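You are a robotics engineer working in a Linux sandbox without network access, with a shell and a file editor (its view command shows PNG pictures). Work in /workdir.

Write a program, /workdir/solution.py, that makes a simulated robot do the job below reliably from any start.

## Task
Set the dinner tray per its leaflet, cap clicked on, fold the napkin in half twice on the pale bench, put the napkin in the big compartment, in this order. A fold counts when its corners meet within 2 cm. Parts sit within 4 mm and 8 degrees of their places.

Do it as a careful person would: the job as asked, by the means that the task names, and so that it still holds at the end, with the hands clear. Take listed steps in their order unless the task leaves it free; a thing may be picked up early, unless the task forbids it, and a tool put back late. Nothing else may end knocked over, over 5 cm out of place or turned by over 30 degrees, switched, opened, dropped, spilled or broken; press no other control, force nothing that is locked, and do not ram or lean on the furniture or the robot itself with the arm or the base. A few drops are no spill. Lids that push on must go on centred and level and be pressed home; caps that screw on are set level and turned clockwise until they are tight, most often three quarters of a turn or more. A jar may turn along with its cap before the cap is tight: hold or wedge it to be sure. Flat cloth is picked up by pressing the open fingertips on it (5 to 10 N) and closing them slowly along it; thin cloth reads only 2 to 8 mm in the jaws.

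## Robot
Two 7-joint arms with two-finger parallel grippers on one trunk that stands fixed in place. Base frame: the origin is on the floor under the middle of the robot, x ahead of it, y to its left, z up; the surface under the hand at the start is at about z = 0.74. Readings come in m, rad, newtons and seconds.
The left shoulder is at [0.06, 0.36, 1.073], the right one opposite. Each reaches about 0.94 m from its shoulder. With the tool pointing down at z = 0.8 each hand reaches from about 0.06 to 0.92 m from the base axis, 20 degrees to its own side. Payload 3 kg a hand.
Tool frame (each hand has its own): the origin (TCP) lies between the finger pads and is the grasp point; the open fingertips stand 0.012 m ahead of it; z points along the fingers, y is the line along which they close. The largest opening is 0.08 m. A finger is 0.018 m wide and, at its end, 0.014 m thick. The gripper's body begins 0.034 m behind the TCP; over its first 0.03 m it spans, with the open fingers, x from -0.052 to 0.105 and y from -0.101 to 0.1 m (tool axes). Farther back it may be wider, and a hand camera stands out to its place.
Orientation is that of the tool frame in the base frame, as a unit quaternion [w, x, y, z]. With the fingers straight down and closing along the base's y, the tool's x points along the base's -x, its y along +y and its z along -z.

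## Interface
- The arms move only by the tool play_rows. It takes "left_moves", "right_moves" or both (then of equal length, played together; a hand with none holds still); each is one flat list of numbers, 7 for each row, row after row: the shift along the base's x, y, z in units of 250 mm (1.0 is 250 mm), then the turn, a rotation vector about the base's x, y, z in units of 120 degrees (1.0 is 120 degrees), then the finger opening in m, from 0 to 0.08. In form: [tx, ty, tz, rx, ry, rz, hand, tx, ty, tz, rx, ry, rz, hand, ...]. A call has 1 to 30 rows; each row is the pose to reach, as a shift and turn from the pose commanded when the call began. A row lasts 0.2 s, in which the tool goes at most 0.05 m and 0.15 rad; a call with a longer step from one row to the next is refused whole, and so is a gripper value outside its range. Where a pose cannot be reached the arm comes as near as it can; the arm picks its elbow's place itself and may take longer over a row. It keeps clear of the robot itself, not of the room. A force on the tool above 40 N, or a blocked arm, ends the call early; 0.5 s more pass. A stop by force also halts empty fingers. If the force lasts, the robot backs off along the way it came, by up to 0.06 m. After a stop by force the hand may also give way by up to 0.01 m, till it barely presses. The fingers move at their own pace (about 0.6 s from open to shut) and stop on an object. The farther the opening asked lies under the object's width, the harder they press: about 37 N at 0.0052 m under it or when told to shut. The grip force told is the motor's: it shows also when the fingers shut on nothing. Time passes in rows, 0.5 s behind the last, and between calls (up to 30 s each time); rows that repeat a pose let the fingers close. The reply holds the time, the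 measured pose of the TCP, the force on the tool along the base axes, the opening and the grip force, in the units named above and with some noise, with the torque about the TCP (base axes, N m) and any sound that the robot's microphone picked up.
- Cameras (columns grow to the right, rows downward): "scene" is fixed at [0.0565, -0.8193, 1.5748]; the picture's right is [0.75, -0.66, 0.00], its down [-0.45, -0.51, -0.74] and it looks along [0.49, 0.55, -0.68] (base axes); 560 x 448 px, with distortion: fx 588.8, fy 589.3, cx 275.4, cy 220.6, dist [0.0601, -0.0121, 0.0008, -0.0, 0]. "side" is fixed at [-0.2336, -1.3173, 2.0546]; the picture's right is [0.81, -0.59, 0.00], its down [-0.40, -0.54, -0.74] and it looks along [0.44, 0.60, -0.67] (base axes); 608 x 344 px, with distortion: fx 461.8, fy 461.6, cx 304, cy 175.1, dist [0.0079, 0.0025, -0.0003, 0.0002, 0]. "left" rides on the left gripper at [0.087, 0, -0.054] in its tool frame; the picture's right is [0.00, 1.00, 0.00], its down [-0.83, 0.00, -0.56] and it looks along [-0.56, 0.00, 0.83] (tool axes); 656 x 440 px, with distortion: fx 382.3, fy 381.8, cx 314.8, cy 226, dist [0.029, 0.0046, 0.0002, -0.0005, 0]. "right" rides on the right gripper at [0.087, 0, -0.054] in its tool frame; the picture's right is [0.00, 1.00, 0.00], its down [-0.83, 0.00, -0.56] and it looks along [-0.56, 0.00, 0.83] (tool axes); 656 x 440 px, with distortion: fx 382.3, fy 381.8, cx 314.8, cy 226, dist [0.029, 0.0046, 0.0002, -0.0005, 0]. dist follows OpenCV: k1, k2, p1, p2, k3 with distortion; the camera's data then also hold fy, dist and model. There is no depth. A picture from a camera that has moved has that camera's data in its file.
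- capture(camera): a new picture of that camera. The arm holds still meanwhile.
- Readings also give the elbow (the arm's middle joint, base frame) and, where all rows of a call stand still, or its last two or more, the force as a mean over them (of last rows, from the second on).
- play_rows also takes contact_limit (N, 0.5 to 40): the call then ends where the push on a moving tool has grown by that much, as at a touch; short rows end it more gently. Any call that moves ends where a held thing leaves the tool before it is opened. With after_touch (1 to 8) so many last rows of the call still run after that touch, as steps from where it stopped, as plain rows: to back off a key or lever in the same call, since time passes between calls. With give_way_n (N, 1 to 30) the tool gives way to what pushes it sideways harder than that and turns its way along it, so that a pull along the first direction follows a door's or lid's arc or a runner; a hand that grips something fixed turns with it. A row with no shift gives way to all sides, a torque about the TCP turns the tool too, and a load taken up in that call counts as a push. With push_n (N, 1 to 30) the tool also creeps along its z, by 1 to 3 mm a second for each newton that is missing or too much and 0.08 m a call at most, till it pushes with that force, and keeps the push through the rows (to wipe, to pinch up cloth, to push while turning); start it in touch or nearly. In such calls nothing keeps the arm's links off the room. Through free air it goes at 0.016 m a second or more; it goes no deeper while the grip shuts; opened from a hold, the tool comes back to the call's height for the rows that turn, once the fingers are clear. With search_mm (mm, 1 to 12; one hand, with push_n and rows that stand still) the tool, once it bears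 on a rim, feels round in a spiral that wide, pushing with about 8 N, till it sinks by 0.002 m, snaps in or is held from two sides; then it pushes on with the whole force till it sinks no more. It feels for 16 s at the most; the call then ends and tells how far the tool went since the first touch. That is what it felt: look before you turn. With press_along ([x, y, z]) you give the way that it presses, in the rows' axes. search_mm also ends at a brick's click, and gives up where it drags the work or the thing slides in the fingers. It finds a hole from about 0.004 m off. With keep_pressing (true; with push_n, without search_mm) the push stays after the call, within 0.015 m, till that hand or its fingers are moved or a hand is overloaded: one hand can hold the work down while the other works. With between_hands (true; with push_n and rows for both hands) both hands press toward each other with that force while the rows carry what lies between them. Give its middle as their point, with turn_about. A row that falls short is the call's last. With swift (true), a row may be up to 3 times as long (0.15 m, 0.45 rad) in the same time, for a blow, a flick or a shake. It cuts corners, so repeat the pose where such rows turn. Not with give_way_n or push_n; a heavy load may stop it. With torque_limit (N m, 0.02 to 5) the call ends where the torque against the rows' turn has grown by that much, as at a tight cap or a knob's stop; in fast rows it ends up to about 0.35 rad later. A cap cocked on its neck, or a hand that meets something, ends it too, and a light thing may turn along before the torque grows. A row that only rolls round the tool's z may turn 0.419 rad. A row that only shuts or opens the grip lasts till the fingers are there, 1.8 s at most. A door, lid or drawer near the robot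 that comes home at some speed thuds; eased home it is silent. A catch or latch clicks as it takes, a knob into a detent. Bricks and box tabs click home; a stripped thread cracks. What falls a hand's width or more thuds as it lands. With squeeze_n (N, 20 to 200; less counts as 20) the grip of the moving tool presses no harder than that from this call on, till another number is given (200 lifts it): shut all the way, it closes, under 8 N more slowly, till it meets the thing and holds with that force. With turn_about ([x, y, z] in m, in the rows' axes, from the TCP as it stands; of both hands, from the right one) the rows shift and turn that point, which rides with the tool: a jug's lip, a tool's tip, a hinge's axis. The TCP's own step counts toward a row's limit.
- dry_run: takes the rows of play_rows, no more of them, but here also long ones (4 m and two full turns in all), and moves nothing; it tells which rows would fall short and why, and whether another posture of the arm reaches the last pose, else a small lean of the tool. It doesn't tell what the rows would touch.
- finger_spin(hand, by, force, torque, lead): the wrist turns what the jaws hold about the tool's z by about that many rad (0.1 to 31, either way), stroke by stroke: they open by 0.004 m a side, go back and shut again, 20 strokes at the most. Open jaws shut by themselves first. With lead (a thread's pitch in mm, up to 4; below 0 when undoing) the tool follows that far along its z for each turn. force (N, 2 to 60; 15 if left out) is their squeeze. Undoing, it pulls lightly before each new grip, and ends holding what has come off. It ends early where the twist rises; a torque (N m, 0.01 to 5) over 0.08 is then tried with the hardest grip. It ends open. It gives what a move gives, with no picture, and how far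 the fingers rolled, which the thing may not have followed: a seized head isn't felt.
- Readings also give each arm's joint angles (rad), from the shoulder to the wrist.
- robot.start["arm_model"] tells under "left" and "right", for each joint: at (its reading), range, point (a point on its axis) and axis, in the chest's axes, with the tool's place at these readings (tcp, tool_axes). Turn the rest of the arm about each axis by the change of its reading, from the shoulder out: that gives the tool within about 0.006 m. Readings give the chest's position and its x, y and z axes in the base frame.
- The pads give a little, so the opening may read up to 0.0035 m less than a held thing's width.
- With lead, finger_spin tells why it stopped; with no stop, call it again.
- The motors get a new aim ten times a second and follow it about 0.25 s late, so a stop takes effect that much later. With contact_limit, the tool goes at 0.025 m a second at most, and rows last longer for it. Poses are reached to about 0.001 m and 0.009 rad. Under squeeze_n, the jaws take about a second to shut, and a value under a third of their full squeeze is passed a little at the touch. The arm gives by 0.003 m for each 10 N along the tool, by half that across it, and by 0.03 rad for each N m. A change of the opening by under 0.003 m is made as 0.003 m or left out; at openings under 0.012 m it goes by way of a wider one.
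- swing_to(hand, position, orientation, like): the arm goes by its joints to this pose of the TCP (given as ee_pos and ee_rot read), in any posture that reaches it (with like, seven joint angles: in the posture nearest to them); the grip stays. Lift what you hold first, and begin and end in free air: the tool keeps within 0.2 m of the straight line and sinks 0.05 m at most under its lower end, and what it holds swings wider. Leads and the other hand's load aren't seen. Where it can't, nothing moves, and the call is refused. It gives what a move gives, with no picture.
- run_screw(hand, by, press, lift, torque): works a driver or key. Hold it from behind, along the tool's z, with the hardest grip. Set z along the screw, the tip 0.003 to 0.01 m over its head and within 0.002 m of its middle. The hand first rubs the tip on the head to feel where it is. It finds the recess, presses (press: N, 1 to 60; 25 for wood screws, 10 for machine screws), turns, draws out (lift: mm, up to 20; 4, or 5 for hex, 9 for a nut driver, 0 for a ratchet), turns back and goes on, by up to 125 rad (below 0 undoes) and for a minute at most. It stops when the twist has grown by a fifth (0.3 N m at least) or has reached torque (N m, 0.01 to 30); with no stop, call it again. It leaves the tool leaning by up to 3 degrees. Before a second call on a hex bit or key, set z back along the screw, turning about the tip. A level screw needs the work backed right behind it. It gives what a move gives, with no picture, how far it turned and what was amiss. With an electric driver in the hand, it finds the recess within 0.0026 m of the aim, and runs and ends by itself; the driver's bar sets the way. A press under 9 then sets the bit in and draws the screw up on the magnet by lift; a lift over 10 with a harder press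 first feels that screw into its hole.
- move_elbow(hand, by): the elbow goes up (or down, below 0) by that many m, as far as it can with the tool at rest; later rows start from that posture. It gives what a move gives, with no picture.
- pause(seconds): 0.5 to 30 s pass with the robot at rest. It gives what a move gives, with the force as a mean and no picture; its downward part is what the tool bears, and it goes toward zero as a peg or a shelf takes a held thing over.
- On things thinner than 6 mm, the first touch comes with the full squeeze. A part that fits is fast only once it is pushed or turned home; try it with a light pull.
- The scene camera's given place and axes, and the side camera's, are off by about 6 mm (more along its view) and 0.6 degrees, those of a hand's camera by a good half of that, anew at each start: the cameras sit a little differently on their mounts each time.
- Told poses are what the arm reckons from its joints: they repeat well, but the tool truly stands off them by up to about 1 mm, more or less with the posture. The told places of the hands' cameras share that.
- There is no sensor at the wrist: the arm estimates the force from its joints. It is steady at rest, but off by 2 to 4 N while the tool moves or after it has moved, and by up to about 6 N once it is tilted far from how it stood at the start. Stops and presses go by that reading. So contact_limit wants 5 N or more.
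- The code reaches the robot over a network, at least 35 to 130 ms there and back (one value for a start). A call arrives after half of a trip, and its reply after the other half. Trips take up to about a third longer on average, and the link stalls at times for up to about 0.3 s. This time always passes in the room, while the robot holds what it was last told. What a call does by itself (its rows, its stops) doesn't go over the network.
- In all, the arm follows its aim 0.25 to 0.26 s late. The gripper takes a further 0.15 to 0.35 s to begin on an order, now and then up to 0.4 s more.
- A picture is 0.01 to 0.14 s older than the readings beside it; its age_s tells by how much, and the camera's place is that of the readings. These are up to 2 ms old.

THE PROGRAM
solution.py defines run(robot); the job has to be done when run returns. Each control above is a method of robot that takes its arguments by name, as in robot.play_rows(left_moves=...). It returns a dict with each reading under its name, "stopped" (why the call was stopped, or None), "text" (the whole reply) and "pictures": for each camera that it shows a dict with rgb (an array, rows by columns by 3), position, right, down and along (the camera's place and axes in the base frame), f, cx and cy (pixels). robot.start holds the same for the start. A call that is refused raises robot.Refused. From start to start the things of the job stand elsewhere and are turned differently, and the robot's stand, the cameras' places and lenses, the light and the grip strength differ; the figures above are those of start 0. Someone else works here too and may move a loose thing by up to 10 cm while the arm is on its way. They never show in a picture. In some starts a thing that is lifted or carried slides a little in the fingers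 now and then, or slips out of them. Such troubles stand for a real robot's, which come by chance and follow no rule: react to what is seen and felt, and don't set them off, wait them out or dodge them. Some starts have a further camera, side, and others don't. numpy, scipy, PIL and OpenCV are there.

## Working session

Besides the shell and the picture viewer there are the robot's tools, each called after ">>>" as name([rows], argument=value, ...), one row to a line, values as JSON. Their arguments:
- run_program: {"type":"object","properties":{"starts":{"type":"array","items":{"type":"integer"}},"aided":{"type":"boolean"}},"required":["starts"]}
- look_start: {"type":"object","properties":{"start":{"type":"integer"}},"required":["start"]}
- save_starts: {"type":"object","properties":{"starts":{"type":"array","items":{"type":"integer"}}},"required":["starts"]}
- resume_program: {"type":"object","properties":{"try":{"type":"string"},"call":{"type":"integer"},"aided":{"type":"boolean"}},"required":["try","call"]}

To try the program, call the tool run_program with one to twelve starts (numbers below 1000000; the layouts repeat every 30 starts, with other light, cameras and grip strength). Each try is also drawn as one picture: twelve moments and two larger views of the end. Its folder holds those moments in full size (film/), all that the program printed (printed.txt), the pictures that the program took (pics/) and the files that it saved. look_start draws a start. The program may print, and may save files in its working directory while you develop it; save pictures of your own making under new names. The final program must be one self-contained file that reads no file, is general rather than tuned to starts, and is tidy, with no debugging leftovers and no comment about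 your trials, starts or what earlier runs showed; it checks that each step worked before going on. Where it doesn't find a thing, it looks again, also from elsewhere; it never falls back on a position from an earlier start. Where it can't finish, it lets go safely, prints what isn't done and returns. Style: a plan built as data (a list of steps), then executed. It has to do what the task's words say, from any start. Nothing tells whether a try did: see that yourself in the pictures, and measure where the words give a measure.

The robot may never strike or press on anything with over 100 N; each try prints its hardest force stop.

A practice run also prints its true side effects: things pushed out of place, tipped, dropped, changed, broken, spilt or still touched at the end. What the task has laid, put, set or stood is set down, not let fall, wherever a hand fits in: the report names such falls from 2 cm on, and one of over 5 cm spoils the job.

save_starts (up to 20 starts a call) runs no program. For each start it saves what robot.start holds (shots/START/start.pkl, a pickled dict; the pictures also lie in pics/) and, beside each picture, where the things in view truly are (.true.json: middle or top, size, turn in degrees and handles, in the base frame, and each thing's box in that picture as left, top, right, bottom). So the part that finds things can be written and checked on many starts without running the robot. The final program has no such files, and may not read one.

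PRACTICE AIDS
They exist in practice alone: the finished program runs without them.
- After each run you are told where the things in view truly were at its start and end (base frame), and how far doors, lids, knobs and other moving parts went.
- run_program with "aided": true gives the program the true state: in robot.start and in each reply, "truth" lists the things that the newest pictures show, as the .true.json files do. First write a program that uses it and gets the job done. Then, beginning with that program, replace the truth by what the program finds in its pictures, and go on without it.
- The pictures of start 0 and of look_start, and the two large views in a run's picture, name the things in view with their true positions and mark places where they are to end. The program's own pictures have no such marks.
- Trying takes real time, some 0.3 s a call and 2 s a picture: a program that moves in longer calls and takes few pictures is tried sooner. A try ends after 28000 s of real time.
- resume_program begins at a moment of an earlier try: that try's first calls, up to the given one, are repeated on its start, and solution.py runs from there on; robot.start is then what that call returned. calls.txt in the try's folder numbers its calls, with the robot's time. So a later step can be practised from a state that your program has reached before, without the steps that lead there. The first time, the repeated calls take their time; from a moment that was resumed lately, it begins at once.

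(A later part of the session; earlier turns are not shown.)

View /workdir/view/out.png

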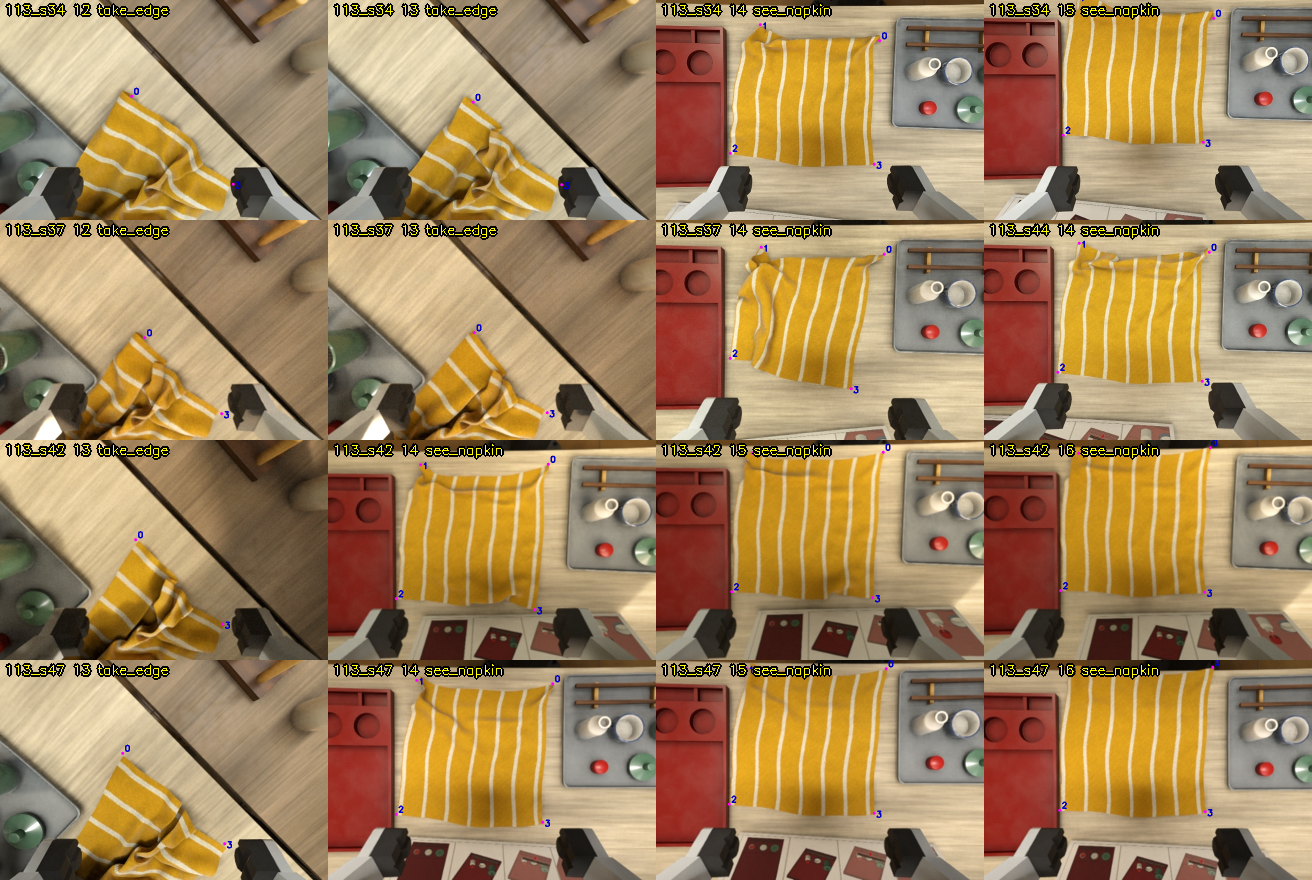

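```bash
cd /workdir && wc -l src/*.py && cat src/h_cloth.py
```

```text
   90 src/a_base.py
  144 src/b_arms.py
  197 src/c_view.py
   89 src/d_things.py
  162 src/e_parts.py
  141 src/f_job.py
  361 src/g_tray.py
   77 src/h_cloth.py
  333 src/i_fold.py
   45 src/z_plan.py
 1639 total
# ---------------------------------------------------------------- seeing the napkin

NAPKIN = 0.32               # the length of its side
CLOTH = BENCH + 0.004       # the height at which its edges lie
DIAGONALS = np.array([[-1, 1], [-1, -1], [1, -1], [1, 1]]) / math.sqrt(2)
NEAR_LEFT, NEAR_RIGHT, FAR_RIGHT, FAR_LEFT = range(4)


def disc(size):
    return cv2.getStructuringElement(cv2.MORPH_ELLIPSE, (size, size))


class Cloth:
    """The napkin in one picture: the points that it covers, a mm apart, and its four outermost corners."""

    def __init__(self, view, within, z=CLOTH):
        grid = grid_round(view.on_plane(view.centre, BENCH)[0], 0.33, 0.001)
        yellow = view.from_above(-view.blue * (view.red > 0.05) * (view.red < 0.6), grid, z)
        body = cv2.morphologyEx(np.uint8((yellow > 0.7) & within(grid)), cv2.MORPH_OPEN, disc(3))
        line = cv2.morphologyEx(view.from_above(-view.blue, grid, z), cv2.MORPH_TOPHAT, disc(7)) > 0.07
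        hem = line & (yellow > 0.3) & within(grid) & (cv2.dilate(body, disc(25)) > 0)     # beyond a white stripe
        mask = ndimage.binary_fill_holes(cv2.morphologyEx(body | hem, cv2.MORPH_CLOSE, disc(17)))
        found = patches(cv2.morphologyEx(np.uint8(mask), cv2.MORPH_OPEN, disc(5)), 2500)
        if not found:
            raise Failed("the napkin is not in the picture")
        self.view, self.points = view, grid[found[0]]
        self.whole = view.shows(view.project(at(self.points, z)), 5).all()
        self.area = len(self.points) * 0.001 ** 2
        self.yaw = wrap(cv2.minAreaRect(self.points.astype(np.float32))[2], 90)
        self.corners = np.array([self.outermost(placed(way, (0, 0, self.yaw))) for way in DIAGONALS])
        self.middle = self.corners.mean(0)
        self.sides = norm(np.roll(self.corners, -1, 0) - self.corners)      # from each corner to the next

    def outermost(self, way):
        reach = self.points @ way
        tip = self.points[reach > reach.max() - 0.002].mean(0)
        return tip + 0.004 * np.asarray(way)

    def centred(self, spot, leftward):
        """A spot near the open napkin's middle line, put right on it by the stripe that runs beside that line."""
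        steps = np.arange(-0.026, 0.016, 0.0005)
        grid = spot + steps[:, None, None] * leftward + np.linspace(-0.005, 0.005, 6)[:, None] * left_of(leftward)
        blue = self.view.from_above(self.view.blue, grid, BENCH + 0.002).mean(1)
        white = np.maximum(blue - np.median(blue) - 0.15, 0)
        return spot + (np.average(steps, weights=white) + 0.0045) * leftward if white.max() > 0.15 else spot

    def middle_line(self):
        """The near and the far end of the open napkin's middle line."""
        ahead, spot = heading(self.yaw), self.corners[[NEAR_LEFT, NEAR_RIGHT]].mean(0)
        track = [spot := self.centred(spot + step * ahead, left_of(ahead)) for step in (0.02, 0.07, 0.07, 0.07, 0.055)]
        line = (*track[0], bearing(track[-1] - track[0]))
        along, aside = seen_from(self.points, line).T
        along = along[np.abs(aside) < 0.01]
        return placed(((along.min(), 0), (along.max(), 0)), line)


def on_bench(job):
    return lambda points: points[..., 0] > job.edge + 0.002


def see_napkin(job, hand, height, z=CLOTH):
    """Looks straight down on the napkin where it was last seen or laid; if it isn't there, all over the bench."""
    spots = [] if job.napkin is None else [job.napkin]
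    for spot in spots + [placed(offset, job.prep) for offset in ((0.18, 0.12), (0.05, -0.3), (0.2, -0.1), (0.0, 0.1))]:
        for _ in range(2):
            waypoint = looking_at(spot + (0.125 * height, 0), height, *((-45, 25) if hand == "left" else (0, 34)))
            try:
                cloth = Cloth(job.look(hand, waypoint), on_bench(job), z)
            except Failed:
                break
            job.napkin = spot = cloth.middle
            if cloth.whole:
                return cloth
            height = max(height, 0.43)
    raise Failed("the napkin is nowhere to be seen")
```

```bash
cd /workdir && cat src/i_fold.py src/z_plan.py
```

```text
# ---------------------------------------------------------------- handling the napkin

SPREAD, SMOOTH, FOLDED_ONCE, FOLDED_TWICE = "spread", "smooth", "folded once", "folded twice"
PRESSED, STOWED = "pressed", "stowed"
INSET = 0.02                # how far from both its edges a corner is pinched
HOLD_SPAN = 0.256           # between the hands that hold two such corners
END_BITE, END_PUSH, END_TILTS, STOW_BITE = 0.044, 14, (1.5, 3.2), 0.047
IRON_TILT = 4


def abreast(middle, span, yaws, angle=90.0, pitches=(0, 0), opening=None):
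    """Waypoints for both hands' fingertips, the left one at this bearing from the right one; the yaws hold for 90."""
    half = at(heading(angle), 0) * span / 2
    return {hand: tips_at(np.add(middle, sign * half), down(angle - 90 + yaw, pitch), opening)
            for hand, sign, yaw, pitch in zip(HANDS, (1, -1), yaws, pitches)}


def line_of_hands(arms):
    """The middle between both hands' fingertips, their span, and the left one's bearing from the right one."""
    left, right = (arms.tips(hand)[:2] for hand in HANDS)
    return (left + right) / 2, norm(left - right), bearing(left - right) % 360


def leaflet_foot(job, *ys):
    return min(job.leaflet[0] - (y - job.leaflet[1]) * math.tan(math.radians(job.leaflet[2])) for y in ys)


def free_bench(job):
    """The least and the greatest y between the two trays."""
    return placed(rectangle(*TRAY_SIZE), job.tray)[:, 1].max(), placed(rectangle(*PREP_SIZE), job.prep)[:, 1].min()


def step_aside(arms, worker):
    """Takes the other hand out of the way of the one that is to work."""
    other = "left" if worker == "right" else "right"
    if norm(arms.pos(other) - PARKED[other][0]) > 0.1:
        arms.travel(**{other: PARKED[other]})


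def has_cloth(arms, hand):
    return 0.0012 < arms.opening(hand) < 0.013


def keep_hold(arms, *hands):
    if not all(has_cloth(arms, hand) for hand in hands):
        raise Failed("the napkin has slipped")


def jaws_at(grips, opening, gap, z, tilt=0.0):
    """Waypoints for the hands of grips, {hand: (spot, rotation, outward)}, as they shut from an opening to a gap.

    Given an outward way, the inner finger stays and the outer one, tilted down on the bench, scoops up the edge."""
    return {hand: tips_at(at(spot - np.multiply(outward, opening - max(gap, 0.003)) / 2, z),
                          Rotation.from_rotvec(at(left_of(outward), 0) * tilt, degrees=True) * rotation, gap)
            for hand, (spot, rotation, outward) in grips.items()}


def pinch(arms, grips, opening, push=12, step=0.004, tilts=(0, 0)):
    """Presses the open fingers on the cloth and shuts them."""
    def poses(gap, z=BENCH + 0.0062):
        return jaws_at(grips, opening, gap, z, np.interp(gap, (0.012, opening), tilts[::-1]))

    for _ in range(2):
        arms.go(poses(opening, BENCH + 0.05), poses(opening, BENCH + 0.025), speed=0.06, squeeze_n=200)
        arms.go(poses(opening), speed=0.06)
        rows = [poses(gap) for gap in np.r_[[opening] * 6, np.arange(opening - step, 0.0119, -step), 0.006, 0, 0, 0]]
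        arms.follow({hand: [row[hand] for row in rows] for hand in grips}, push_n=push, press_along=[0, 0, -1])
        arms.follow({hand: [(None, None, 0.0), (arms.pos(hand) + 0.008 * UP,)] for hand in grips}, speed=0.06)
        grips = {hand: grip for hand, grip in grips.items() if not has_cloth(arms, hand)}
        if not grips:
            return
    raise Failed("the fingers did not get hold of the napkin")


def release(arms, grips, opening, z):
    """Undoes a scoop with the fingertips at this height, so that the edge unrolls outward."""
    gaps = np.r_[0, np.arange(0.014, opening, 0.008), opening]
    arms.go(*[jaws_at(grips, opening, gap, z) for gap in gaps], jaws_at(grips, opening, opening, z + 0.05), speed=0.06)


def iron(arms, grips, depths, first=0.0):
    """Holds the cloth down with one finger while the other, tilted up a little, brushes it outward as the jaws open."""
    def poses(gap, lift=0.0):
        return {hand: jaws_at(grips, WIDE, gap, BENCH + depth + lift + (gap / 2 + 0.014) * math.tan(math.radians(IRON_TILT)),
                              -IRON_TILT)[hand] for hand, depth in zip(grips, depths)}

    arms.go(*[poses(first, 0.045)] * 3, speed=0.1)
    arms.go(*[poses(gap) for gap in np.r_[first, first, np.arange(first + 0.014, WIDE, 0.008), WIDE, WIDE]],
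            poses(WIDE, 0.045), speed=0.06)


def dab(arms, spots, yaw):
    """Presses the shut left fingertips on spot after spot."""
    arms.travel(left=tips_at(at(spots[0], BENCH + 0.06), down(yaw), 0.0))
    arms.go(*[{"left": tips_at(at(spot, BENCH + z), down(yaw))} for spot in spots for z in (0.035, 0.0025, 0.0025, 0.035)],
            speed=0.09)


def stroke(arms, hand, start, end, yaw=0):
    """Presses the shut fingertips on the cloth and draws it along."""
    arms.travel(**{hand: tips_at(at(start, BENCH + 0.015), down(yaw), 0.0)})
    arms.move(hand, *[tips_at(at(spot, BENCH - 0.0005), down(yaw)) for spot in (start, start, end, end)], speed=0.04)
    arms.rise(hand, 0.06)


def take_corner(job, hand, corner, inward, yaw):
    """Pinches across a corner, turned from the yaw given as little as keeps the fingers off the trays."""
    spot, tips = corner + INSET * math.sqrt(2) * heading(inward), hand_underside(0.04)
    turn = min((0, -10, 10, -20, 20, -30, 30),
               key=lambda turn: job.floor(placed(tips[tips[:, 2] < 0], (*spot, yaw + turn)), 0.002).max())
    job.arms.travel(**{hand: tips_at(at(spot, BENCH + 0.09), down(yaw + turn), 0.04)})
    pinch(job.arms, {hand: (spot, down(yaw + turn), np.zeros(2))}, 0.04)


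def take_edge(job):
    """Draws out the corner that sticks out of the heap, till the next one shows, and takes both."""
    arms, heap = job.arms, see_napkin(job, "left", 0.32)
    corner = heap.outermost(DIAGONALS[NEAR_RIGHT])
    goal = np.array([corner[0] + 0.025, heap.points[:, 1].max() - 0.285])
    if norm(corner - SHOULDER["right"]) > 0.778:
        stroke(arms, "left", corner + (0.018, 0.014), goal + (-0.012, 0.025))
        corner = goal + (-0.03, 0.011)
    step_aside(arms, "right")
    view = job.look("right", tips_at(at(corner + INSET, BENCH + 0.09), down(25), WIDE))
    corner = Cloth(view, lambda points: norm(points - corner) < 0.11).outermost(DIAGONALS[NEAR_RIGHT])
    take_corner(job, "right", corner, 49, 25)
    arms.go({"right": (at(arms.pos("right"), BENCH + 0.047),)}, {"right": tips_at(at(goal, BENCH + 0.03), down(0))},
            speed=0.12)
    keep_hold(arms, "right")
    above = looking_at(heap.corners[NEAR_LEFT], 0.30, -45, 25)
    corner = Cloth(job.look("left", above), on_bench(job)).outermost(DIAGONALS[NEAR_LEFT])
    inward = bearing(goal - INSET - corner) + 45
    stroke(arms, "left", *placed(((0.043, -0.02), (0.07, -0.02)), (*corner, inward + 45)))     # uncurls the corner
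    corner = Cloth(job.look("left", above), on_bench(job)).outermost(DIAGONALS[NEAR_LEFT])
    inward = bearing(goal - INSET - corner) + 45
    take_corner(job, "left", corner - 0.002 * heading(inward), inward, inward)


def spare_depth(job):
    """How much farther from the bench's edge than needs be the leaflet lets the napkin lie."""
    return np.clip(leaflet_foot(job, *free_bench(job)) - job.edge - 0.40, 0, 0.015)


def spread(job, _):
    """Lifts the napkin by two corners and lays it out toward the robot, between the trays."""
    arms = job.arms
    take_edge(job)
    middle, span, angle = line_of_hands(arms)
    x, y = job.edge + spare_depth(job), free_bench(job)[0] + 0.193
    reach = SHOULDER["left"][0] + math.sqrt(0.77 ** 2 - (SHOULDER["left"][1] - y - HOLD_SPAN / 2) ** 2)
    far = min(reach, leaflet_foot(job, y - 0.16, y + 0.16) + 0.01) - x

    def held(ahead, z, yaw=20, opening=None):
        return abreast((x + ahead, y, z), HOLD_SPAN, (-45, yaw), opening=opening)

    arms.go({hand: (at(arms.pos(hand), BENCH + 0.065),) for hand in HANDS},
            abreast(at(middle, 0.91), HOLD_SPAN, (-45, 10), angle),
            abreast(at(middle - (0.04, 0.06), 1.07), HOLD_SPAN, (-45, 20), (angle + 90) / 2),
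            abreast((x + 0.2, y + 0.16, 1.07), HOLD_SPAN, (-45, 20)), held(0.2, 1.07), held(far, 1.06), speed=0.15)
    keep_hold(arms, *HANDS)
    job.napkin = np.array([x + 0.17, y])
    arms.go(held(far - 0.008, 1.02), held(0.225, 0.90), held(0.14, 0.825, -15), held(0.09, 0.80, -15),
            held(0.083, 0.765, -15), held(0.06, 0.747, -15), speed=0.1)
    arms.go(*[held(0.06 - gap / 5, 0.747, -15, gap) for gap in (0.014, 0.022, 0.03, 0.04, 0.04)],
            held(0.054, 0.775, -15), held(0.074, 0.81, -15), held(0.115, 0.88, -15), speed=0.1)


def overlook(job, height, z=CLOTH):
    """Has the right camera look at the napkin, with the left hand out of the way."""
    step_aside(job.arms, "right")
    job.cloth = see_napkin(job, "right", height, z)
    return job.cloth


def check_spread(job, result):
    cloth = overlook(job, 0.42)
    if cloth.area > 0.7 * NAPKIN ** 2:
        job.done.add(result)


def smooth(job, _):
    """Strokes the corners that fall short outward with the shut left fingertips, which pulls out the pleats."""
    arms, cloth = job.arms, job.cloth
    step_aside(arms, "left")
    for near, far, yaw, aside in ((NEAR_LEFT, FAR_LEFT, 0, 0.010), (NEAR_RIGHT, FAR_RIGHT, -90, -0.018)):
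        start = cloth.corners[near] - 0.017 * placed(DIAGONALS[near], (0, 0, cloth.yaw))
        short = NAPKIN - 0.004 - norm(cloth.corners[far] - cloth.corners[near])
        stroke(arms, "left", start, start + (-np.clip(short, 0.010, 0.035), aside), yaw)


def check_smooth(job, result):
    cloth = overlook(job, 0.42)
    if min(norm(np.subtract(*cloth.middle_line())), cloth.sides[NEAR_LEFT]) > 0.3:
        job.done.add(result)


def fold_once(job, _):
    """Pinches up the middle line, lifts till both halves hang, and lays them down along it toward the dinner tray."""
    arms, (near, far), opening = job.arms, job.cloth.middle_line(), 0.045
    ahead = unit(far - near)
    near, far = near + 0.008 * ahead, far - 0.02 * ahead
    middle, span, angle = (near + far) / 2, norm(far - near), bearing(ahead) + 180
    arms.travel(left=tips_at(at(near + (0.07, 0.25), 0.92), down(0), opening),
                right=tips_at(at(far - (0.02, 0.08), 0.92), down(0), opening))
    arms.go(abreast(at(middle, 0.82), span, (-90, -90), angle))
    pinch(arms, {hand: (spot, down(angle - 180), np.zeros(2)) for hand, spot in zip(HANDS, (near, far))},
          opening, 14, 0.008)
    x, y, drop = job.edge + 0.172 + spare_depth(job), free_bench(job)[1] - 0.03, (NAPKIN - opening) / 2
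    taut = min(span + 0.006, 0.292)
    back = np.clip(x + 0.239 - leaflet_foot(job, y - 0.04, y - 0.18), 0, 0.058)     # room for the second fold

    def held(along, z, back=0.0, gap=None):
        return abreast((x - back, y - along, z), taut, (-90, -90), 180, opening=gap)

    arms.go(abreast(at(middle, 0.80), span, (-90, -90), angle),
            abreast(at(middle + (0, 0.04), 0.915), taut, (-90, -90), angle), held(0, BENCH + drop + 0.03), speed=0.1)
    keep_hold(arms, *HANDS)
    job.napkin = np.array([x - back, y - 0.11])
    arms.go(held(0.005, BENCH + drop + 0.005), held(drop + 0.015, 0.765), held(drop + 0.024, 0.753),
            held(drop + 0.03, 0.75, back), speed=0.08)
    arms.go(held(drop + 0.03, 0.75, back, 0.025), held(drop + 0.052, 0.755, back), held(drop + 0.052, 0.85, back / 2),
            speed=0.08)
    arms.go({"left": (arms.pos("left") + (0, 0.2, 0.02),)})


def check_fold_once(job, result):
    cloth = overlook(job, 0.38)
    if cloth.sides[FAR_RIGHT] < 0.175:
        job.done.add(result)


def left_sees(job, way, within):
    """The napkin's outermost point this way, as the left camera shows it from where it is."""
    return Cloth(job.look("left"), lambda points: on_bench(job)(points) & within(points)).outermost(way)


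def fold_twice(job, _):
    """Scoops up the strip's far end with both hands and lays it back on the near end."""
    arms, corners, bite = job.arms, job.cloth.corners, END_BITE
    outward = unit(corners[[FAR_LEFT, FAR_RIGHT]].mean(0) - corners[[NEAR_LEFT, NEAR_RIGHT]].mean(0))
    across, angle, opening = left_of(outward), bearing(outward) + 90, bite + 0.012
    span, yaws, leans = 0.126, (-90, 90), (-14, -14)
    spare = (corners[FAR_LEFT] - corners[FAR_RIGHT]) @ across - span
    spots = [corners[corner] + share * spare * across + (opening / 2 - bite) * outward
             for corner, share in ((FAR_LEFT, -0.62), (FAR_RIGHT, 0.38))]
    middle = np.mean(spots, 0)
    arms.travel(**abreast(at(middle - (0.03, 0), 0.92), 0.3, yaws, angle, (0, -15), opening))
    arms.swivel("right", 0.3)
    arms.go(abreast(at(middle, 0.835), span + 0.01, yaws, angle, leans))
    error = left_sees(job, placed(DIAGONALS[FAR_LEFT], (0, 0, angle - 90)), lambda points: True) - corners[FAR_LEFT]
    grips = {"left": (spots[0], down(angle - 180), outward), "right": (spots[1], down(angle, -17), outward)}
    pinch(arms, grips, opening, END_PUSH, tilts=END_TILTS)
    middle, span, angle = line_of_hands(arms)
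    beside = corners[FAR_LEFT][1] - middle[1]

    def held(xy, z, gap=None):
        return abreast(at(xy, z), span, yaws, 90, leans, gap)

    top = np.array([min(middle[0] + 0.066, leaflet_foot(job, middle[1] - 0.1, middle[1] + 0.1) - 0.015), middle[1]])
    raised = abreast(at(middle - 0.008 * outward, 0.765), span, yaws, angle, (-7, -17))
    arms.go(raised, held(middle - (0.04, 0), 0.80), speed=0.08)
    if (left_sees(job, outward, lambda points: True) - middle) @ outward > 0.005:
        arms.go(raised, speed=0.08)
        release(arms, grips, opening, BENCH + 0.008)
        raise Failed("a layer of the napkin stayed on the bench")
    arms.go(held(middle - (0.01, 0), 0.83), held(top, 0.895), held(top - (0.025, 0), 0.842),
            held(top - (0.072, 0), 0.838), held(top - (0.107, 0), 0.82), speed=0.08)
    keep_hold(arms, *HANDS)
    free = left_sees(job, DIAGONALS[NEAR_LEFT], lambda points: points[..., 0] < top[0] - 0.13) - error
    if norm(free - top - (-0.195, beside)) > 0.045:
        raise Failed("the napkin's free end does not lie straight")
    swerve = free[1] - corners[NEAR_LEFT][1]        # the hem unrolls farther the way that the hands are moved aside
    end, job.napkin = free + (0.004, 0.01 - swerve / 2 - beside), free + (0.08, -0.08)

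    def over(ahead, z, gap=None):
        return held(end + (ahead, 0), z, gap)

    arms.go(over(0.073, 0.795), over(0.058, 0.775), speed=0.06)
    arms.go(*[over(0.058, 0.775, 0.05)] * 4)
    arms.go(over(0.085, 0.80), speed=0.08)
    for ahead in (0.091, 0.03):
        iron(arms, {hand: (end + (ahead, sign * span / 2), down(yaw, lean), np.array([-1.0, 0.0]))
                    for hand, sign, yaw, lean in zip(HANDS, (1, -1), yaws, leans)}, (0.004, 0.006))
    arms.go(over(0.03, 0.83, 0.05), speed=0.1)


def check_fold_twice(job, result):
    cloth = overlook(job, 0.28)
    if max(cloth.sides) < 0.185:
        job.done.add(result)


def press_hem(job, _):
    """Presses down the end that was held, from the open corner on, which takes the crease out of it."""
    arms, corners = job.arms, job.cloth.corners
    along = unit(corners[NEAR_RIGHT] - corners[NEAR_LEFT])
    spots = [corners[NEAR_LEFT] + 0.014 * left_of(along) + step * along for step in np.arange(0.014, 0.14, 0.022)]
    step_aside(arms, "left")
    dab(arms, spots + spots[:1], bearing(along))


def check_pressed(job, result):
    check_fold_twice(job, result)


def stow(job, _):
    """Scoops up the folded napkin by its closed corner and draws it over the rim into the compartment."""
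    arms, corners, bite = job.arms, job.cloth.corners, STOW_BITE
    along, opening = unit(corners[FAR_RIGHT] - corners[NEAR_RIGHT]), bite + 0.012
    outward, yaw = -left_of(along), bearing(along)
    spot = corners[FAR_RIGHT] - 0.033 * along + (opening / 2 - bite - 0.002) * outward
    arms.travel(right=tips_at(at(spot, 0.84), down(yaw), opening))
    pinch(arms, {"right": (spot, down(yaw), outward)}, opening, tilts=(1.0, 2.5))
    tips, job.napkin = arms.tips("right")[:2], placed(COMPARTMENT, job.tray)

    def held(local, z, turn, gap=None):
        return {"right": tips_at(at(placed(local, job.tray), z), down(job.tray[2] + turn), gap)}

    end = np.add(COMPARTMENT, (0.072, -0.09)) + seen_from(tips, (*corners[FAR_RIGHT], yaw))
    arms.go({"right": tips_at(at(tips, 0.785), down(yaw))}, speed=0.05)
    arms.go(held((0.054, 0.185), 0.785, -20), held((0.049, 0.045), 0.785, -40), held(end + (-0.055, 0.035), 0.785, -30),
            held(end, 0.775, 0), held(end, 0.765, 0), speed=0.08)
    keep_hold(arms, "right")
    arms.go(*[held(end - (0, gap / 2), 0.765, 0, gap) for gap in np.r_[np.arange(0.014, opening, 0.008), opening]],
            held(end - (0, opening / 2), 0.815, 0), speed=0.06)


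def check_stowed(job, result):
    cloth = overlook(job, 0.30, CLOTH + 0.007)
    if np.all(np.abs(seen_from(cloth.points, job.tray) - COMPARTMENT) < np.divide(COMPARTMENT_SIZE, 2) + 0.004):
        job.done.add(result)


# ---------------------------------------------------------------- the plan

# A step acts, and its check then notes in job.done whether the result is there; it may also strike earlier ones.
Step = namedtuple("Step", "what result act check tries")
PLAN = [
    Step("look round", SURVEYED, lambda job, _: survey(job), None, 3),
    Step("stand the tea cup in its well", CUP_SEAT, fill_seat, check_seat, 6),
    Step("stand the dipping dish in its well", DISH_SEAT, fill_seat, check_seat, 6),
    Step("put the lid on the cup", LID_SEAT, fill_seat, check_seat, 6),
    Step("stand the vinegar flask in its well", FLASK_SEAT, fill_seat, check_seat, 6),
    Step("click the cap on the flask", CAP_SEAT, fill_seat, check_seat, 6),
    Step("lay the first chopstick in the slot", INNER_STICK_SEAT, fill_seat, check_seat, 6),
    Step("lay the second chopstick in the slot", OUTER_STICK_SEAT, fill_seat, check_seat, 6),
    Step("spread the napkin on the bench", SPREAD, spread, check_spread, 2),
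    Step("smooth the napkin", SMOOTH, smooth, check_smooth, 4),
    Step("fold the napkin in half", FOLDED_ONCE, fold_once, check_fold_once, 1),
    Step("fold it in half again", FOLDED_TWICE, fold_twice, check_fold_twice, 4),
    Step("press the fold flat", PRESSED, press_hem, check_pressed, 2),
    Step("put the napkin in the big compartment", STOWED, stow, check_stowed, 1),
]


def attempt(job, action, step):
    """Runs a step's act or check, and tells whether it ran through; if not, the hands let go."""
    try:
        action(job, step.result)
        return True
    except (Failed, job.arms.robot.Refused) as trouble:
        print(f"{step.what}: {trouble}")
        let_go(job)
        return False


def run(robot):
    job, tried = Job(robot), Counter()
    while open_steps := [step for step in PLAN if step.result not in job.done]:
        step = open_steps[0]
        if tried[step.what] == step.tries:
            print("Not done:", "; ".join(step.what for step in open_steps))
            return
        tried[step.what] += 1
        attempt(job, step.act, step)
        if step.check and not attempt(job, step.check, step):
            attempt(job, step.check, step)
    print("The job is done.")
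```

```bash
cd /workdir && cat src/a_base.py src/b_arms.py src/f_job.py
```

```text
"""Sets the dinner tray, folds the napkin twice and lays it in the big compartment."""
import contextlib
import copy
import functools
import math
from collections import Counter, namedtuple

import cv2
import numpy as np
from scipy import ndimage
from scipy.optimize import least_squares
from scipy.spatial.transform import Rotation

HANDS = ("left", "right")
UP = np.array([0.0, 0.0, 1.0])
BENCH = 0.74                # height of the bench top
TIP = 0.012                 # the fingertips stand this far ahead of the TCP
WIDE = 0.08                 # the largest opening
ROW_TIME = 0.2
CAMERA = np.array([0.087, 0.0, -0.054])     # a hand's camera and its line of sight, in tool axes
SIGHT = np.array([-0.5626, 0.0, 0.8267])
FINGERS_DOWN = Rotation.from_quat([0.0, 1.0, 0.0, 0.0])


class Failed(Exception):
    """Something that could not be done."""


# ---------------------------------------------------------------- geometry (m and degrees)

def norm(v):
    return np.linalg.norm(v, axis=-1)


def unit(v):
    v = np.asarray(v, float)
    return v / np.maximum(norm(v), 1e-12)[..., None]


def heading(angle):
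    return np.stack([np.cos(np.radians(angle)), np.sin(np.radians(angle))], -1)


def bearing(v):
    return math.degrees(math.atan2(v[1], v[0]))


def left_of(v):
    v = np.asarray(v, float)
    return np.stack([-v[..., 1], v[..., 0]], -1)


def wrap(angle, period=360.0):
    return (angle + period / 2) % period - period / 2


def at(xy, z):
    xy = np.asarray(xy, float)[..., :2]
    return np.concatenate([xy, np.broadcast_to(z, xy.shape[:-1])[..., None]], -1)


def placed(local, pose):
    """Plane points given in the frame of a pose (x, y, yaw), in the base frame."""
    local, ahead = np.asarray(local, float), heading(pose[2])
    return np.asarray(pose[:2]) + local[..., :1] * ahead + local[..., 1:2] * left_of(ahead)


def seen_from(points, pose):
    """The inverse of placed."""
    offset, ahead = np.asarray(points, float)[..., :2] - pose[:2], heading(pose[2])
    return np.stack([offset @ ahead, offset @ left_of(ahead)], -1)


def down(yaw=0.0, pitch=0.0):
    """Fingers down. At yaw 0 the camera is on the robot's side; pitch leans the fingertips toward it."""
    return Rotation.from_euler("yz", [pitch, yaw], degrees=True) * FINGERS_DOWN


def tips_at(point, rotation, opening=None):
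    """The waypoint that brings the fingertips to a point."""
    return np.asarray(point, float) - rotation.apply([0, 0, TIP]), rotation, opening


def looking_at(xy, height, yaw=0.0, pitch=34.0, opening=WIDE):
    """The waypoint from which a hand's camera, this high over the bench, has a spot in its middle."""
    rotation = down(yaw, pitch)
    sight = rotation.apply(SIGHT)
    return at(xy, BENCH) + sight * height / sight[2] - rotation.apply(CAMERA), rotation, opening


# ---------------------------------------------------------------- arms

SHOULDER = {"left": np.array([0.06, 0.36]), "right": np.array([0.06, -0.36])}
WRIST_MIDDLE = {"left": -45.0, "right": 45.0}   # the middle of the yaw's range, from the arm's bearing
WRIST_SWING = 150.0
SAFE_HEIGHT = 0.89                              # the TCP passes over all that lies on the bench


def free_yaw(hand, xy, yaw):
    """The yaw as the wrist counts it at this spot, and how far it lies from the end of its range."""
    middle = bearing(xy[:2] - SHOULDER[hand]) + WRIST_MIDDLE[hand]
    return middle + wrap(yaw - middle), WRIST_SWING - abs(wrap(yaw - middle))


class Arms:
    """Moves the hands through waypoints (position, rotation, opening); None keeps the last value."""

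    def __init__(self, robot):
        self.robot = robot
        self.state = robot.start
        self.snaps = 0          # how often the microphone has heard something click home
        self.grip = {hand: min(WIDE, robot.start[hand + "_opening"]) for hand in HANDS}

    def pos(self, hand):
        return np.array(self.state[hand + "_ee_pos"], float)

    def rot(self, hand):
        w, x, y, z = self.state[hand + "_ee_rot"]
        return Rotation.from_quat([x, y, z, w])

    def tips(self, hand):
        return self.pos(hand) + self.rot(hand).apply([0, 0, TIP])

    def yaw(self, hand):
        return free_yaw(hand, self.pos(hand), bearing(self.rot(hand).apply([0, 1, 0])) - 90)[0]

    def opening(self, hand):
        return self.state[hand + "_opening"]

    def holds(self, hand):
        return self.opening(hand) > self.grip[hand] + 0.001 and self.state[hand + "_grasp_force"] > 1

    def call(self, name, **arguments):
        reply = getattr(self.robot, name)(**arguments)
        if "left_ee_pos" in reply:
            self.state = reply
        self.snaps += "snap" in reply["text"].partition("heard")[2]
        return reply

    def _rows(self, paths, speed, turn_speed):
        """Cuts the legs between waypoints into rows, the same number for both hands."""
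        last = {hand: (self.pos(hand), self.rot(hand), self.grip[hand]) for hand in paths}
        rows = {hand: [] for hand in paths}
        for leg in zip(*paths.values()):
            goals, count = {}, 1
            for hand, waypoint in zip(paths, leg):
                given = tuple(waypoint) + (None,) * (3 - len(waypoint))
                p, r, g = (old if new is None else new for old, new in zip(last[hand], given))
                goals[hand] = (np.asarray(p, float), r, g)
                count = max(count, math.ceil(norm(p - last[hand][0]) / (speed * ROW_TIME)),
                            math.ceil((r * last[hand][1].inv()).magnitude() / (turn_speed * ROW_TIME)))
            for hand, (p, r, g) in goals.items():
                p0, r0, _ = last[hand]
                turn = (r * r0.inv()).as_rotvec()
                rows[hand] += [(p0 + (p - p0) * k / count, Rotation.from_rotvec(turn * k / count) * r0, g)
                               for k in range(1, count + 1)]
            last = goals
        return rows

    def _moves(self, rows):
        moves = {}
        for hand, own in rows.items():
            p0, r0 = self.pos(hand), self.rot(hand)
            moves[hand + "_moves"] = [float(v) for p, r, g in own for v in (
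                *((p - p0) / 0.25), *((r * r0.inv()).as_rotvec() / math.radians(120)), np.clip(g, 0, WIDE))]
        return moves

    def follow(self, paths, speed=0.2, turn_speed=0.7, **options):
        """Plays {hand: waypoints}; gives why it was stopped, or None."""
        rows = self._rows(paths, speed, turn_speed)
        total = len(next(iter(rows.values())))
        size = math.ceil(total / math.ceil(total / 30))
        for first in range(0, total, size):
            part = {hand: own[first:first + size] for hand, own in rows.items()}
            reply = self.call("play_rows", **self._moves(part), **options)
            self.grip.update({hand: own[-1][2] for hand, own in part.items()})
            if reply["stopped"]:
                return reply["stopped"]
            for hand, own in part.items():
                p, r, _ = own[-1]
                if "push_n" not in options and (norm(self.pos(hand) - p) > 0.015
                                                or (self.rot(hand) * r.inv()).magnitude() > 0.08):
                    return f"the {hand} arm fell short"
        return None

    def move(self, hand, *waypoints, **options):
        return self.follow({hand: list(waypoints)}, **options)

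    def go(self, *poses, **options):
        """Plays a list of {hand: waypoint}, which has to run through."""
        stopped = self.follow({hand: [pose[hand] for pose in poses] for hand in poses[0]}, **options)
        if stopped:
            raise Failed(stopped)

    def rise(self, hand, by, opening=None):
        return self.move(hand, (self.pos(hand) + by * UP, None, opening), speed=0.12)

    def straighten(self, hand, slack=0.7):
        """Brings the elbow back over the line from shoulder to hand, if it has wandered off."""
        joints = self.state[hand + "_joint angles"]
        toward = math.radians(bearing(self.pos(hand)[:2] - SHOULDER[hand]))
        if max(abs(joints[2]), abs(joints[4])) > slack:
            self.go({hand: (at(self.pos(hand), max(self.pos(hand)[2], SAFE_HEIGHT + 0.06)),)})
            roll = toward - math.radians(self.yaw(hand))
            side = 1 if hand == "right" else -1
            with contextlib.suppress(self.robot.Refused):
                self.call("swing_to", hand=hand, position=self.state[hand + "_ee_pos"],
                          orientation=self.state[hand + "_ee_rot"],
                          like=[side * toward, joints[1], 0.0, joints[3], 0.0, joints[5], side * roll])

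    def swivel(self, hand, to):
        """Swings the elbow about the line from shoulder to wrist, till the upper arm's roll is at least this."""
        joints = np.array(self.state[hand + "_joint angles"])
        if joints[2] < to - 0.1:
            with contextlib.suppress(self.robot.Refused):
                self.call("swing_to", hand=hand, position=self.state[hand + "_ee_pos"],
                          orientation=self.state[hand + "_ee_rot"],
                          like=list(joints + (to - joints[2]) * np.array([-1, 0, 1, 0, -0.6, 0, 0.4])))

    def travel(self, **goals):
        """Takes empty hands up, over and down to their waypoints, turning each wrist the way it can."""
        legs = [{}, {}, {}, {}]
        for hand, (position, rotation, opening) in goals.items():
            self.straighten(hand)
            here = self.pos(hand)
            first, last = (at(p, max(p[2], SAFE_HEIGHT)) for p in (here, position))
            turn = free_yaw(hand, position, bearing(rotation.apply([0, 1, 0])) - 90)[0] - self.yaw(hand)
            halfway = Rotation.from_euler("z", -turn / 2, degrees=True) * rotation
            for leg, waypoint in zip(legs, [(first,), ((first + last) / 2, halfway, opening), (last, rotation),
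                                            (position,)]):
                leg[hand] = waypoint
        self.go(*legs, speed=0.24)


# ---------------------------------------------------------------- what is known of the scene

class Job:
    def __init__(self, robot):
        self.arms = Arms(robot)
        self.mount = {hand: np.zeros(6) for hand in HANDS}
        self.cast = {}
        self.done = set()       # the results that have been checked and still hold
        self.edge = None        # x of the bench's front edge
        self.leaflet = self.tray = self.prep = None         # poses (x, y, yaw)
        self.loose = {part: [] for part in PARTS}           # poses (middle, tilt, yaw) of parts yet to be set
        self.offsets = {}       # for each filled seat, how far its part stands off it
        self.in_vain = []       # poses at which a closer look showed nothing
        self.lost_at = None     # where the right hand was when a step last failed
        self.napkin = None      # where the napkin was last seen or laid
        self.cloth = None       # how it lay at the last check

    def look(self, hand, waypoint=None):
        if waypoint is not None:
            self.arms.travel(**{hand: waypoint})
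        picture = self.arms.call("capture", camera=hand)["pictures"][hand]
        if hand not in self.cast:
            self.cast[hand] = View(picture).colour_cast()
        return View(picture, self.mount[hand], self.cast[hand], self.arms.opening(hand))

    def seat_pose(self, seat):
        """The pose of the part that sits, or is to sit, in a seat."""
        xy = placed(np.add(seat.spot, self.offsets.get(seat, self.offsets.get(seat.under, 0))), self.tray)
        if seat.part is STICK:
            return np.r_[xy, seat.foot + STICK.radius, 90, self.tray[2] + 90]
        return np.r_[xy, seat.foot + seat.part.height / 2, 0, 0]

    def floor(self, xy, margin=0.0):
        """The height of the bench and the trays at these points, with all that is raised widened by a margin."""
        z = np.full(xy.shape[:-1], BENCH)
        for pose, relief in ((self.prep, PREP_RELIEF), (self.tray, TRAY_RELIEF)):
            local = seen_from(xy, pose)
            for middle, size, height, raised in relief:
                z[np.all(np.abs(local - middle) < np.divide(size, 2) + raised * margin, -1)] = height
        return z

    def heights(self, xy, margin, without=None):
        """The same with the leaflet and the parts, but for the one at the pose given."""
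        behind, aside = np.moveaxis(seen_from(xy, self.leaflet), -1, 0)
        facing = np.abs(aside + LEAFLET_WIDTH / 2) < LEAFLET_WIDTH / 2 + margin
        z = np.maximum(self.floor(xy, margin), BENCH + facing * np.minimum((behind + margin) * LEAFLET_RISE, LEAFLET_HEIGHT))
        things = [(part, pose) for part, poses in self.loose.items() for pose in poses if pose is not without]
        for part, pose in things + [(seat.part, self.seat_pose(seat)) for seat in self.offsets]:
            upright, lying = np.abs(heading(pose[3]))
            along, across = np.abs(np.moveaxis(seen_from(xy, pose[[0, 1, 4]]), -1, 0))
            near = np.hypot(np.maximum(along - lying * part.height / 2, 0), across) < part.radius + margin
            z = np.maximum(z, near * (pose[2] + upright * part.height / 2 + lying * part.radius))
        return z

    def lowest(self, xy, yaw, underside, margin, without=None):
        """The lowest TCP height at which an upright hand, with these points as its underside, touches nothing."""
        return np.max(self.heights(placed(underside, (xy[0], xy[1], yaw)), margin, without) - underside[:, 2])


def hand_underside(opening):
    """Points of the fingers, knuckles, body and camera of an upright hand at yaw 0, from its TCP."""
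    boxes = ((-0.010, 0.010, opening / 2 + 0.015, -TIP), (-0.014, 0.014, opening / 2 + 0.024, 0.012),
             (-0.032, 0.032, 0.101, 0.034), (-0.107, 0.0, 0.024, 0.034))
    faces = [np.meshgrid(np.linspace(near, far, math.ceil((far - near) / 0.007) + 1),
                         np.linspace(-half, half, math.ceil(half / 0.0035) + 1), z) for near, far, half, z in boxes]
    return np.concatenate([np.stack(face, -1).reshape(-1, 3) for face in faces])


def let_go(job):
    """Sets down whatever the hands hold, and takes them up."""
    arms = job.arms
    job.lost_at = arms.pos("right")[:2]
    for hand in HANDS:
        if arms.holds(hand):
            arms.move(hand, (at(arms.pos(hand), BENCH + TIP + 0.004),), speed=0.025, contact_limit=6)
            arms.move(hand, (None, None, min(WIDE, arms.opening(hand) + 0.012)))
    for hand in HANDS:
        if arms.pos(hand)[2] < SAFE_HEIGHT - 0.01:
            outward = unit(arms.pos(hand)[:2] - SHOULDER[hand])
            arms.rise(hand, 0.04)
            arms.move(hand, (at(arms.pos(hand)[:2] + 0.01 * outward, SAFE_HEIGHT),))


# ---------------------------------------------------------------- the first look round

AHEAD_OF_RIGHT = ((0.56, -0.50), (0.60, -0.25), (0.60, -0.68), (0.52, 0.0))
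PARKED = {"left": (np.array([0.45, 0.45, 1.08]), down(0), WIDE), "right": (np.array([0.50, -0.54, 1.07]), down(0), WIDE)}


def look_down_on(job, xy, height=0.30, pitch=15.0, turn=0.0):
    """A picture of a spot by the right hand's camera, from as near as that hand gets."""
    away = np.asarray(xy[:2]) - SHOULDER["right"]
    spot = SHOULDER["right"] + unit(away) * np.clip(norm(away), 0.38, 0.66)
    return job.look("right", looking_at(spot, height, np.clip(bearing(away) - 15, 0, 30) + turn, pitch))


def search_tray(job, spots, colour, size, height, pitch):
    """Looks at spot after spot till a tray shows whole; gives its rough pose and the picture."""
    for spot in spots:
        for _ in range(2):
            view = look_down_on(job, spot, height, pitch)
            pose, whole = find_box(view, colour(view), size, TRAY_TOP, spot)
            if whole:
                return pose, view
            if pose is None:
                break
            spot = pose[:2] + np.clip(2 * (pose[:2] - spot), -0.04, 0.04)
    raise Failed("a tray is nowhere to be seen")


def find_dinner_tray(job):
    rough, view = search_tray(job, AHEAD_OF_RIGHT, tray_colour, TRAY_SIZE, 0.45, 34)
    job.tray = fit_tray([view], rough, job.mount["right"], 0)[0]
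    return view


def survey(job):
    """Finds the trays, the bench's edge and the leaflet, and how the right camera sits on its mount."""
    job.arms.travel(left=PARKED["left"])
    views = [find_dinner_tray(job)]
    for yaw, z in ((-60, 0.94), (30, 0.94), (120, 0.94), (120, 0.86), (30, 0.86), (-60, 0.86)):
        job.arms.go({"right": (at(placed((-0.03, 0), job.tray), z), down(yaw))})
        views.append(job.look("right"))
    tray, mount, traced = fit_tray(views, job.tray, np.zeros(6), 1)
    if traced < 0.55:
        raise Failed("the dinner tray did not keep still")
    job.tray, job.mount["right"] = tray, mount
    job.leaflet = job.edge = None
    for y in (-0.2, -0.3, -0.1):
        if job.leaflet is None:
            job.leaflet = find_leaflet(job.look("right", looking_at((0.72, y), 0.40, 0, 8)))
        if job.edge is None:
            job.edge = find_bench_edge(job.look("right", looking_at((0.44, y), 0.30, 0, 34)), y)
    if job.leaflet is None or job.edge is None:
        raise Failed("the leaflet or the bench's edge is not to be seen")
    rough, view = search_tray(job, ((0.47, 0.08), (0.50, -0.12), (0.58, 0.1)), prep_colour, PREP_SIZE, 0.36, 15)
    job.prep = fit_prep_tray(view, rough)
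    note_parts(job, view)
    job.done.add(SURVEYED)
```

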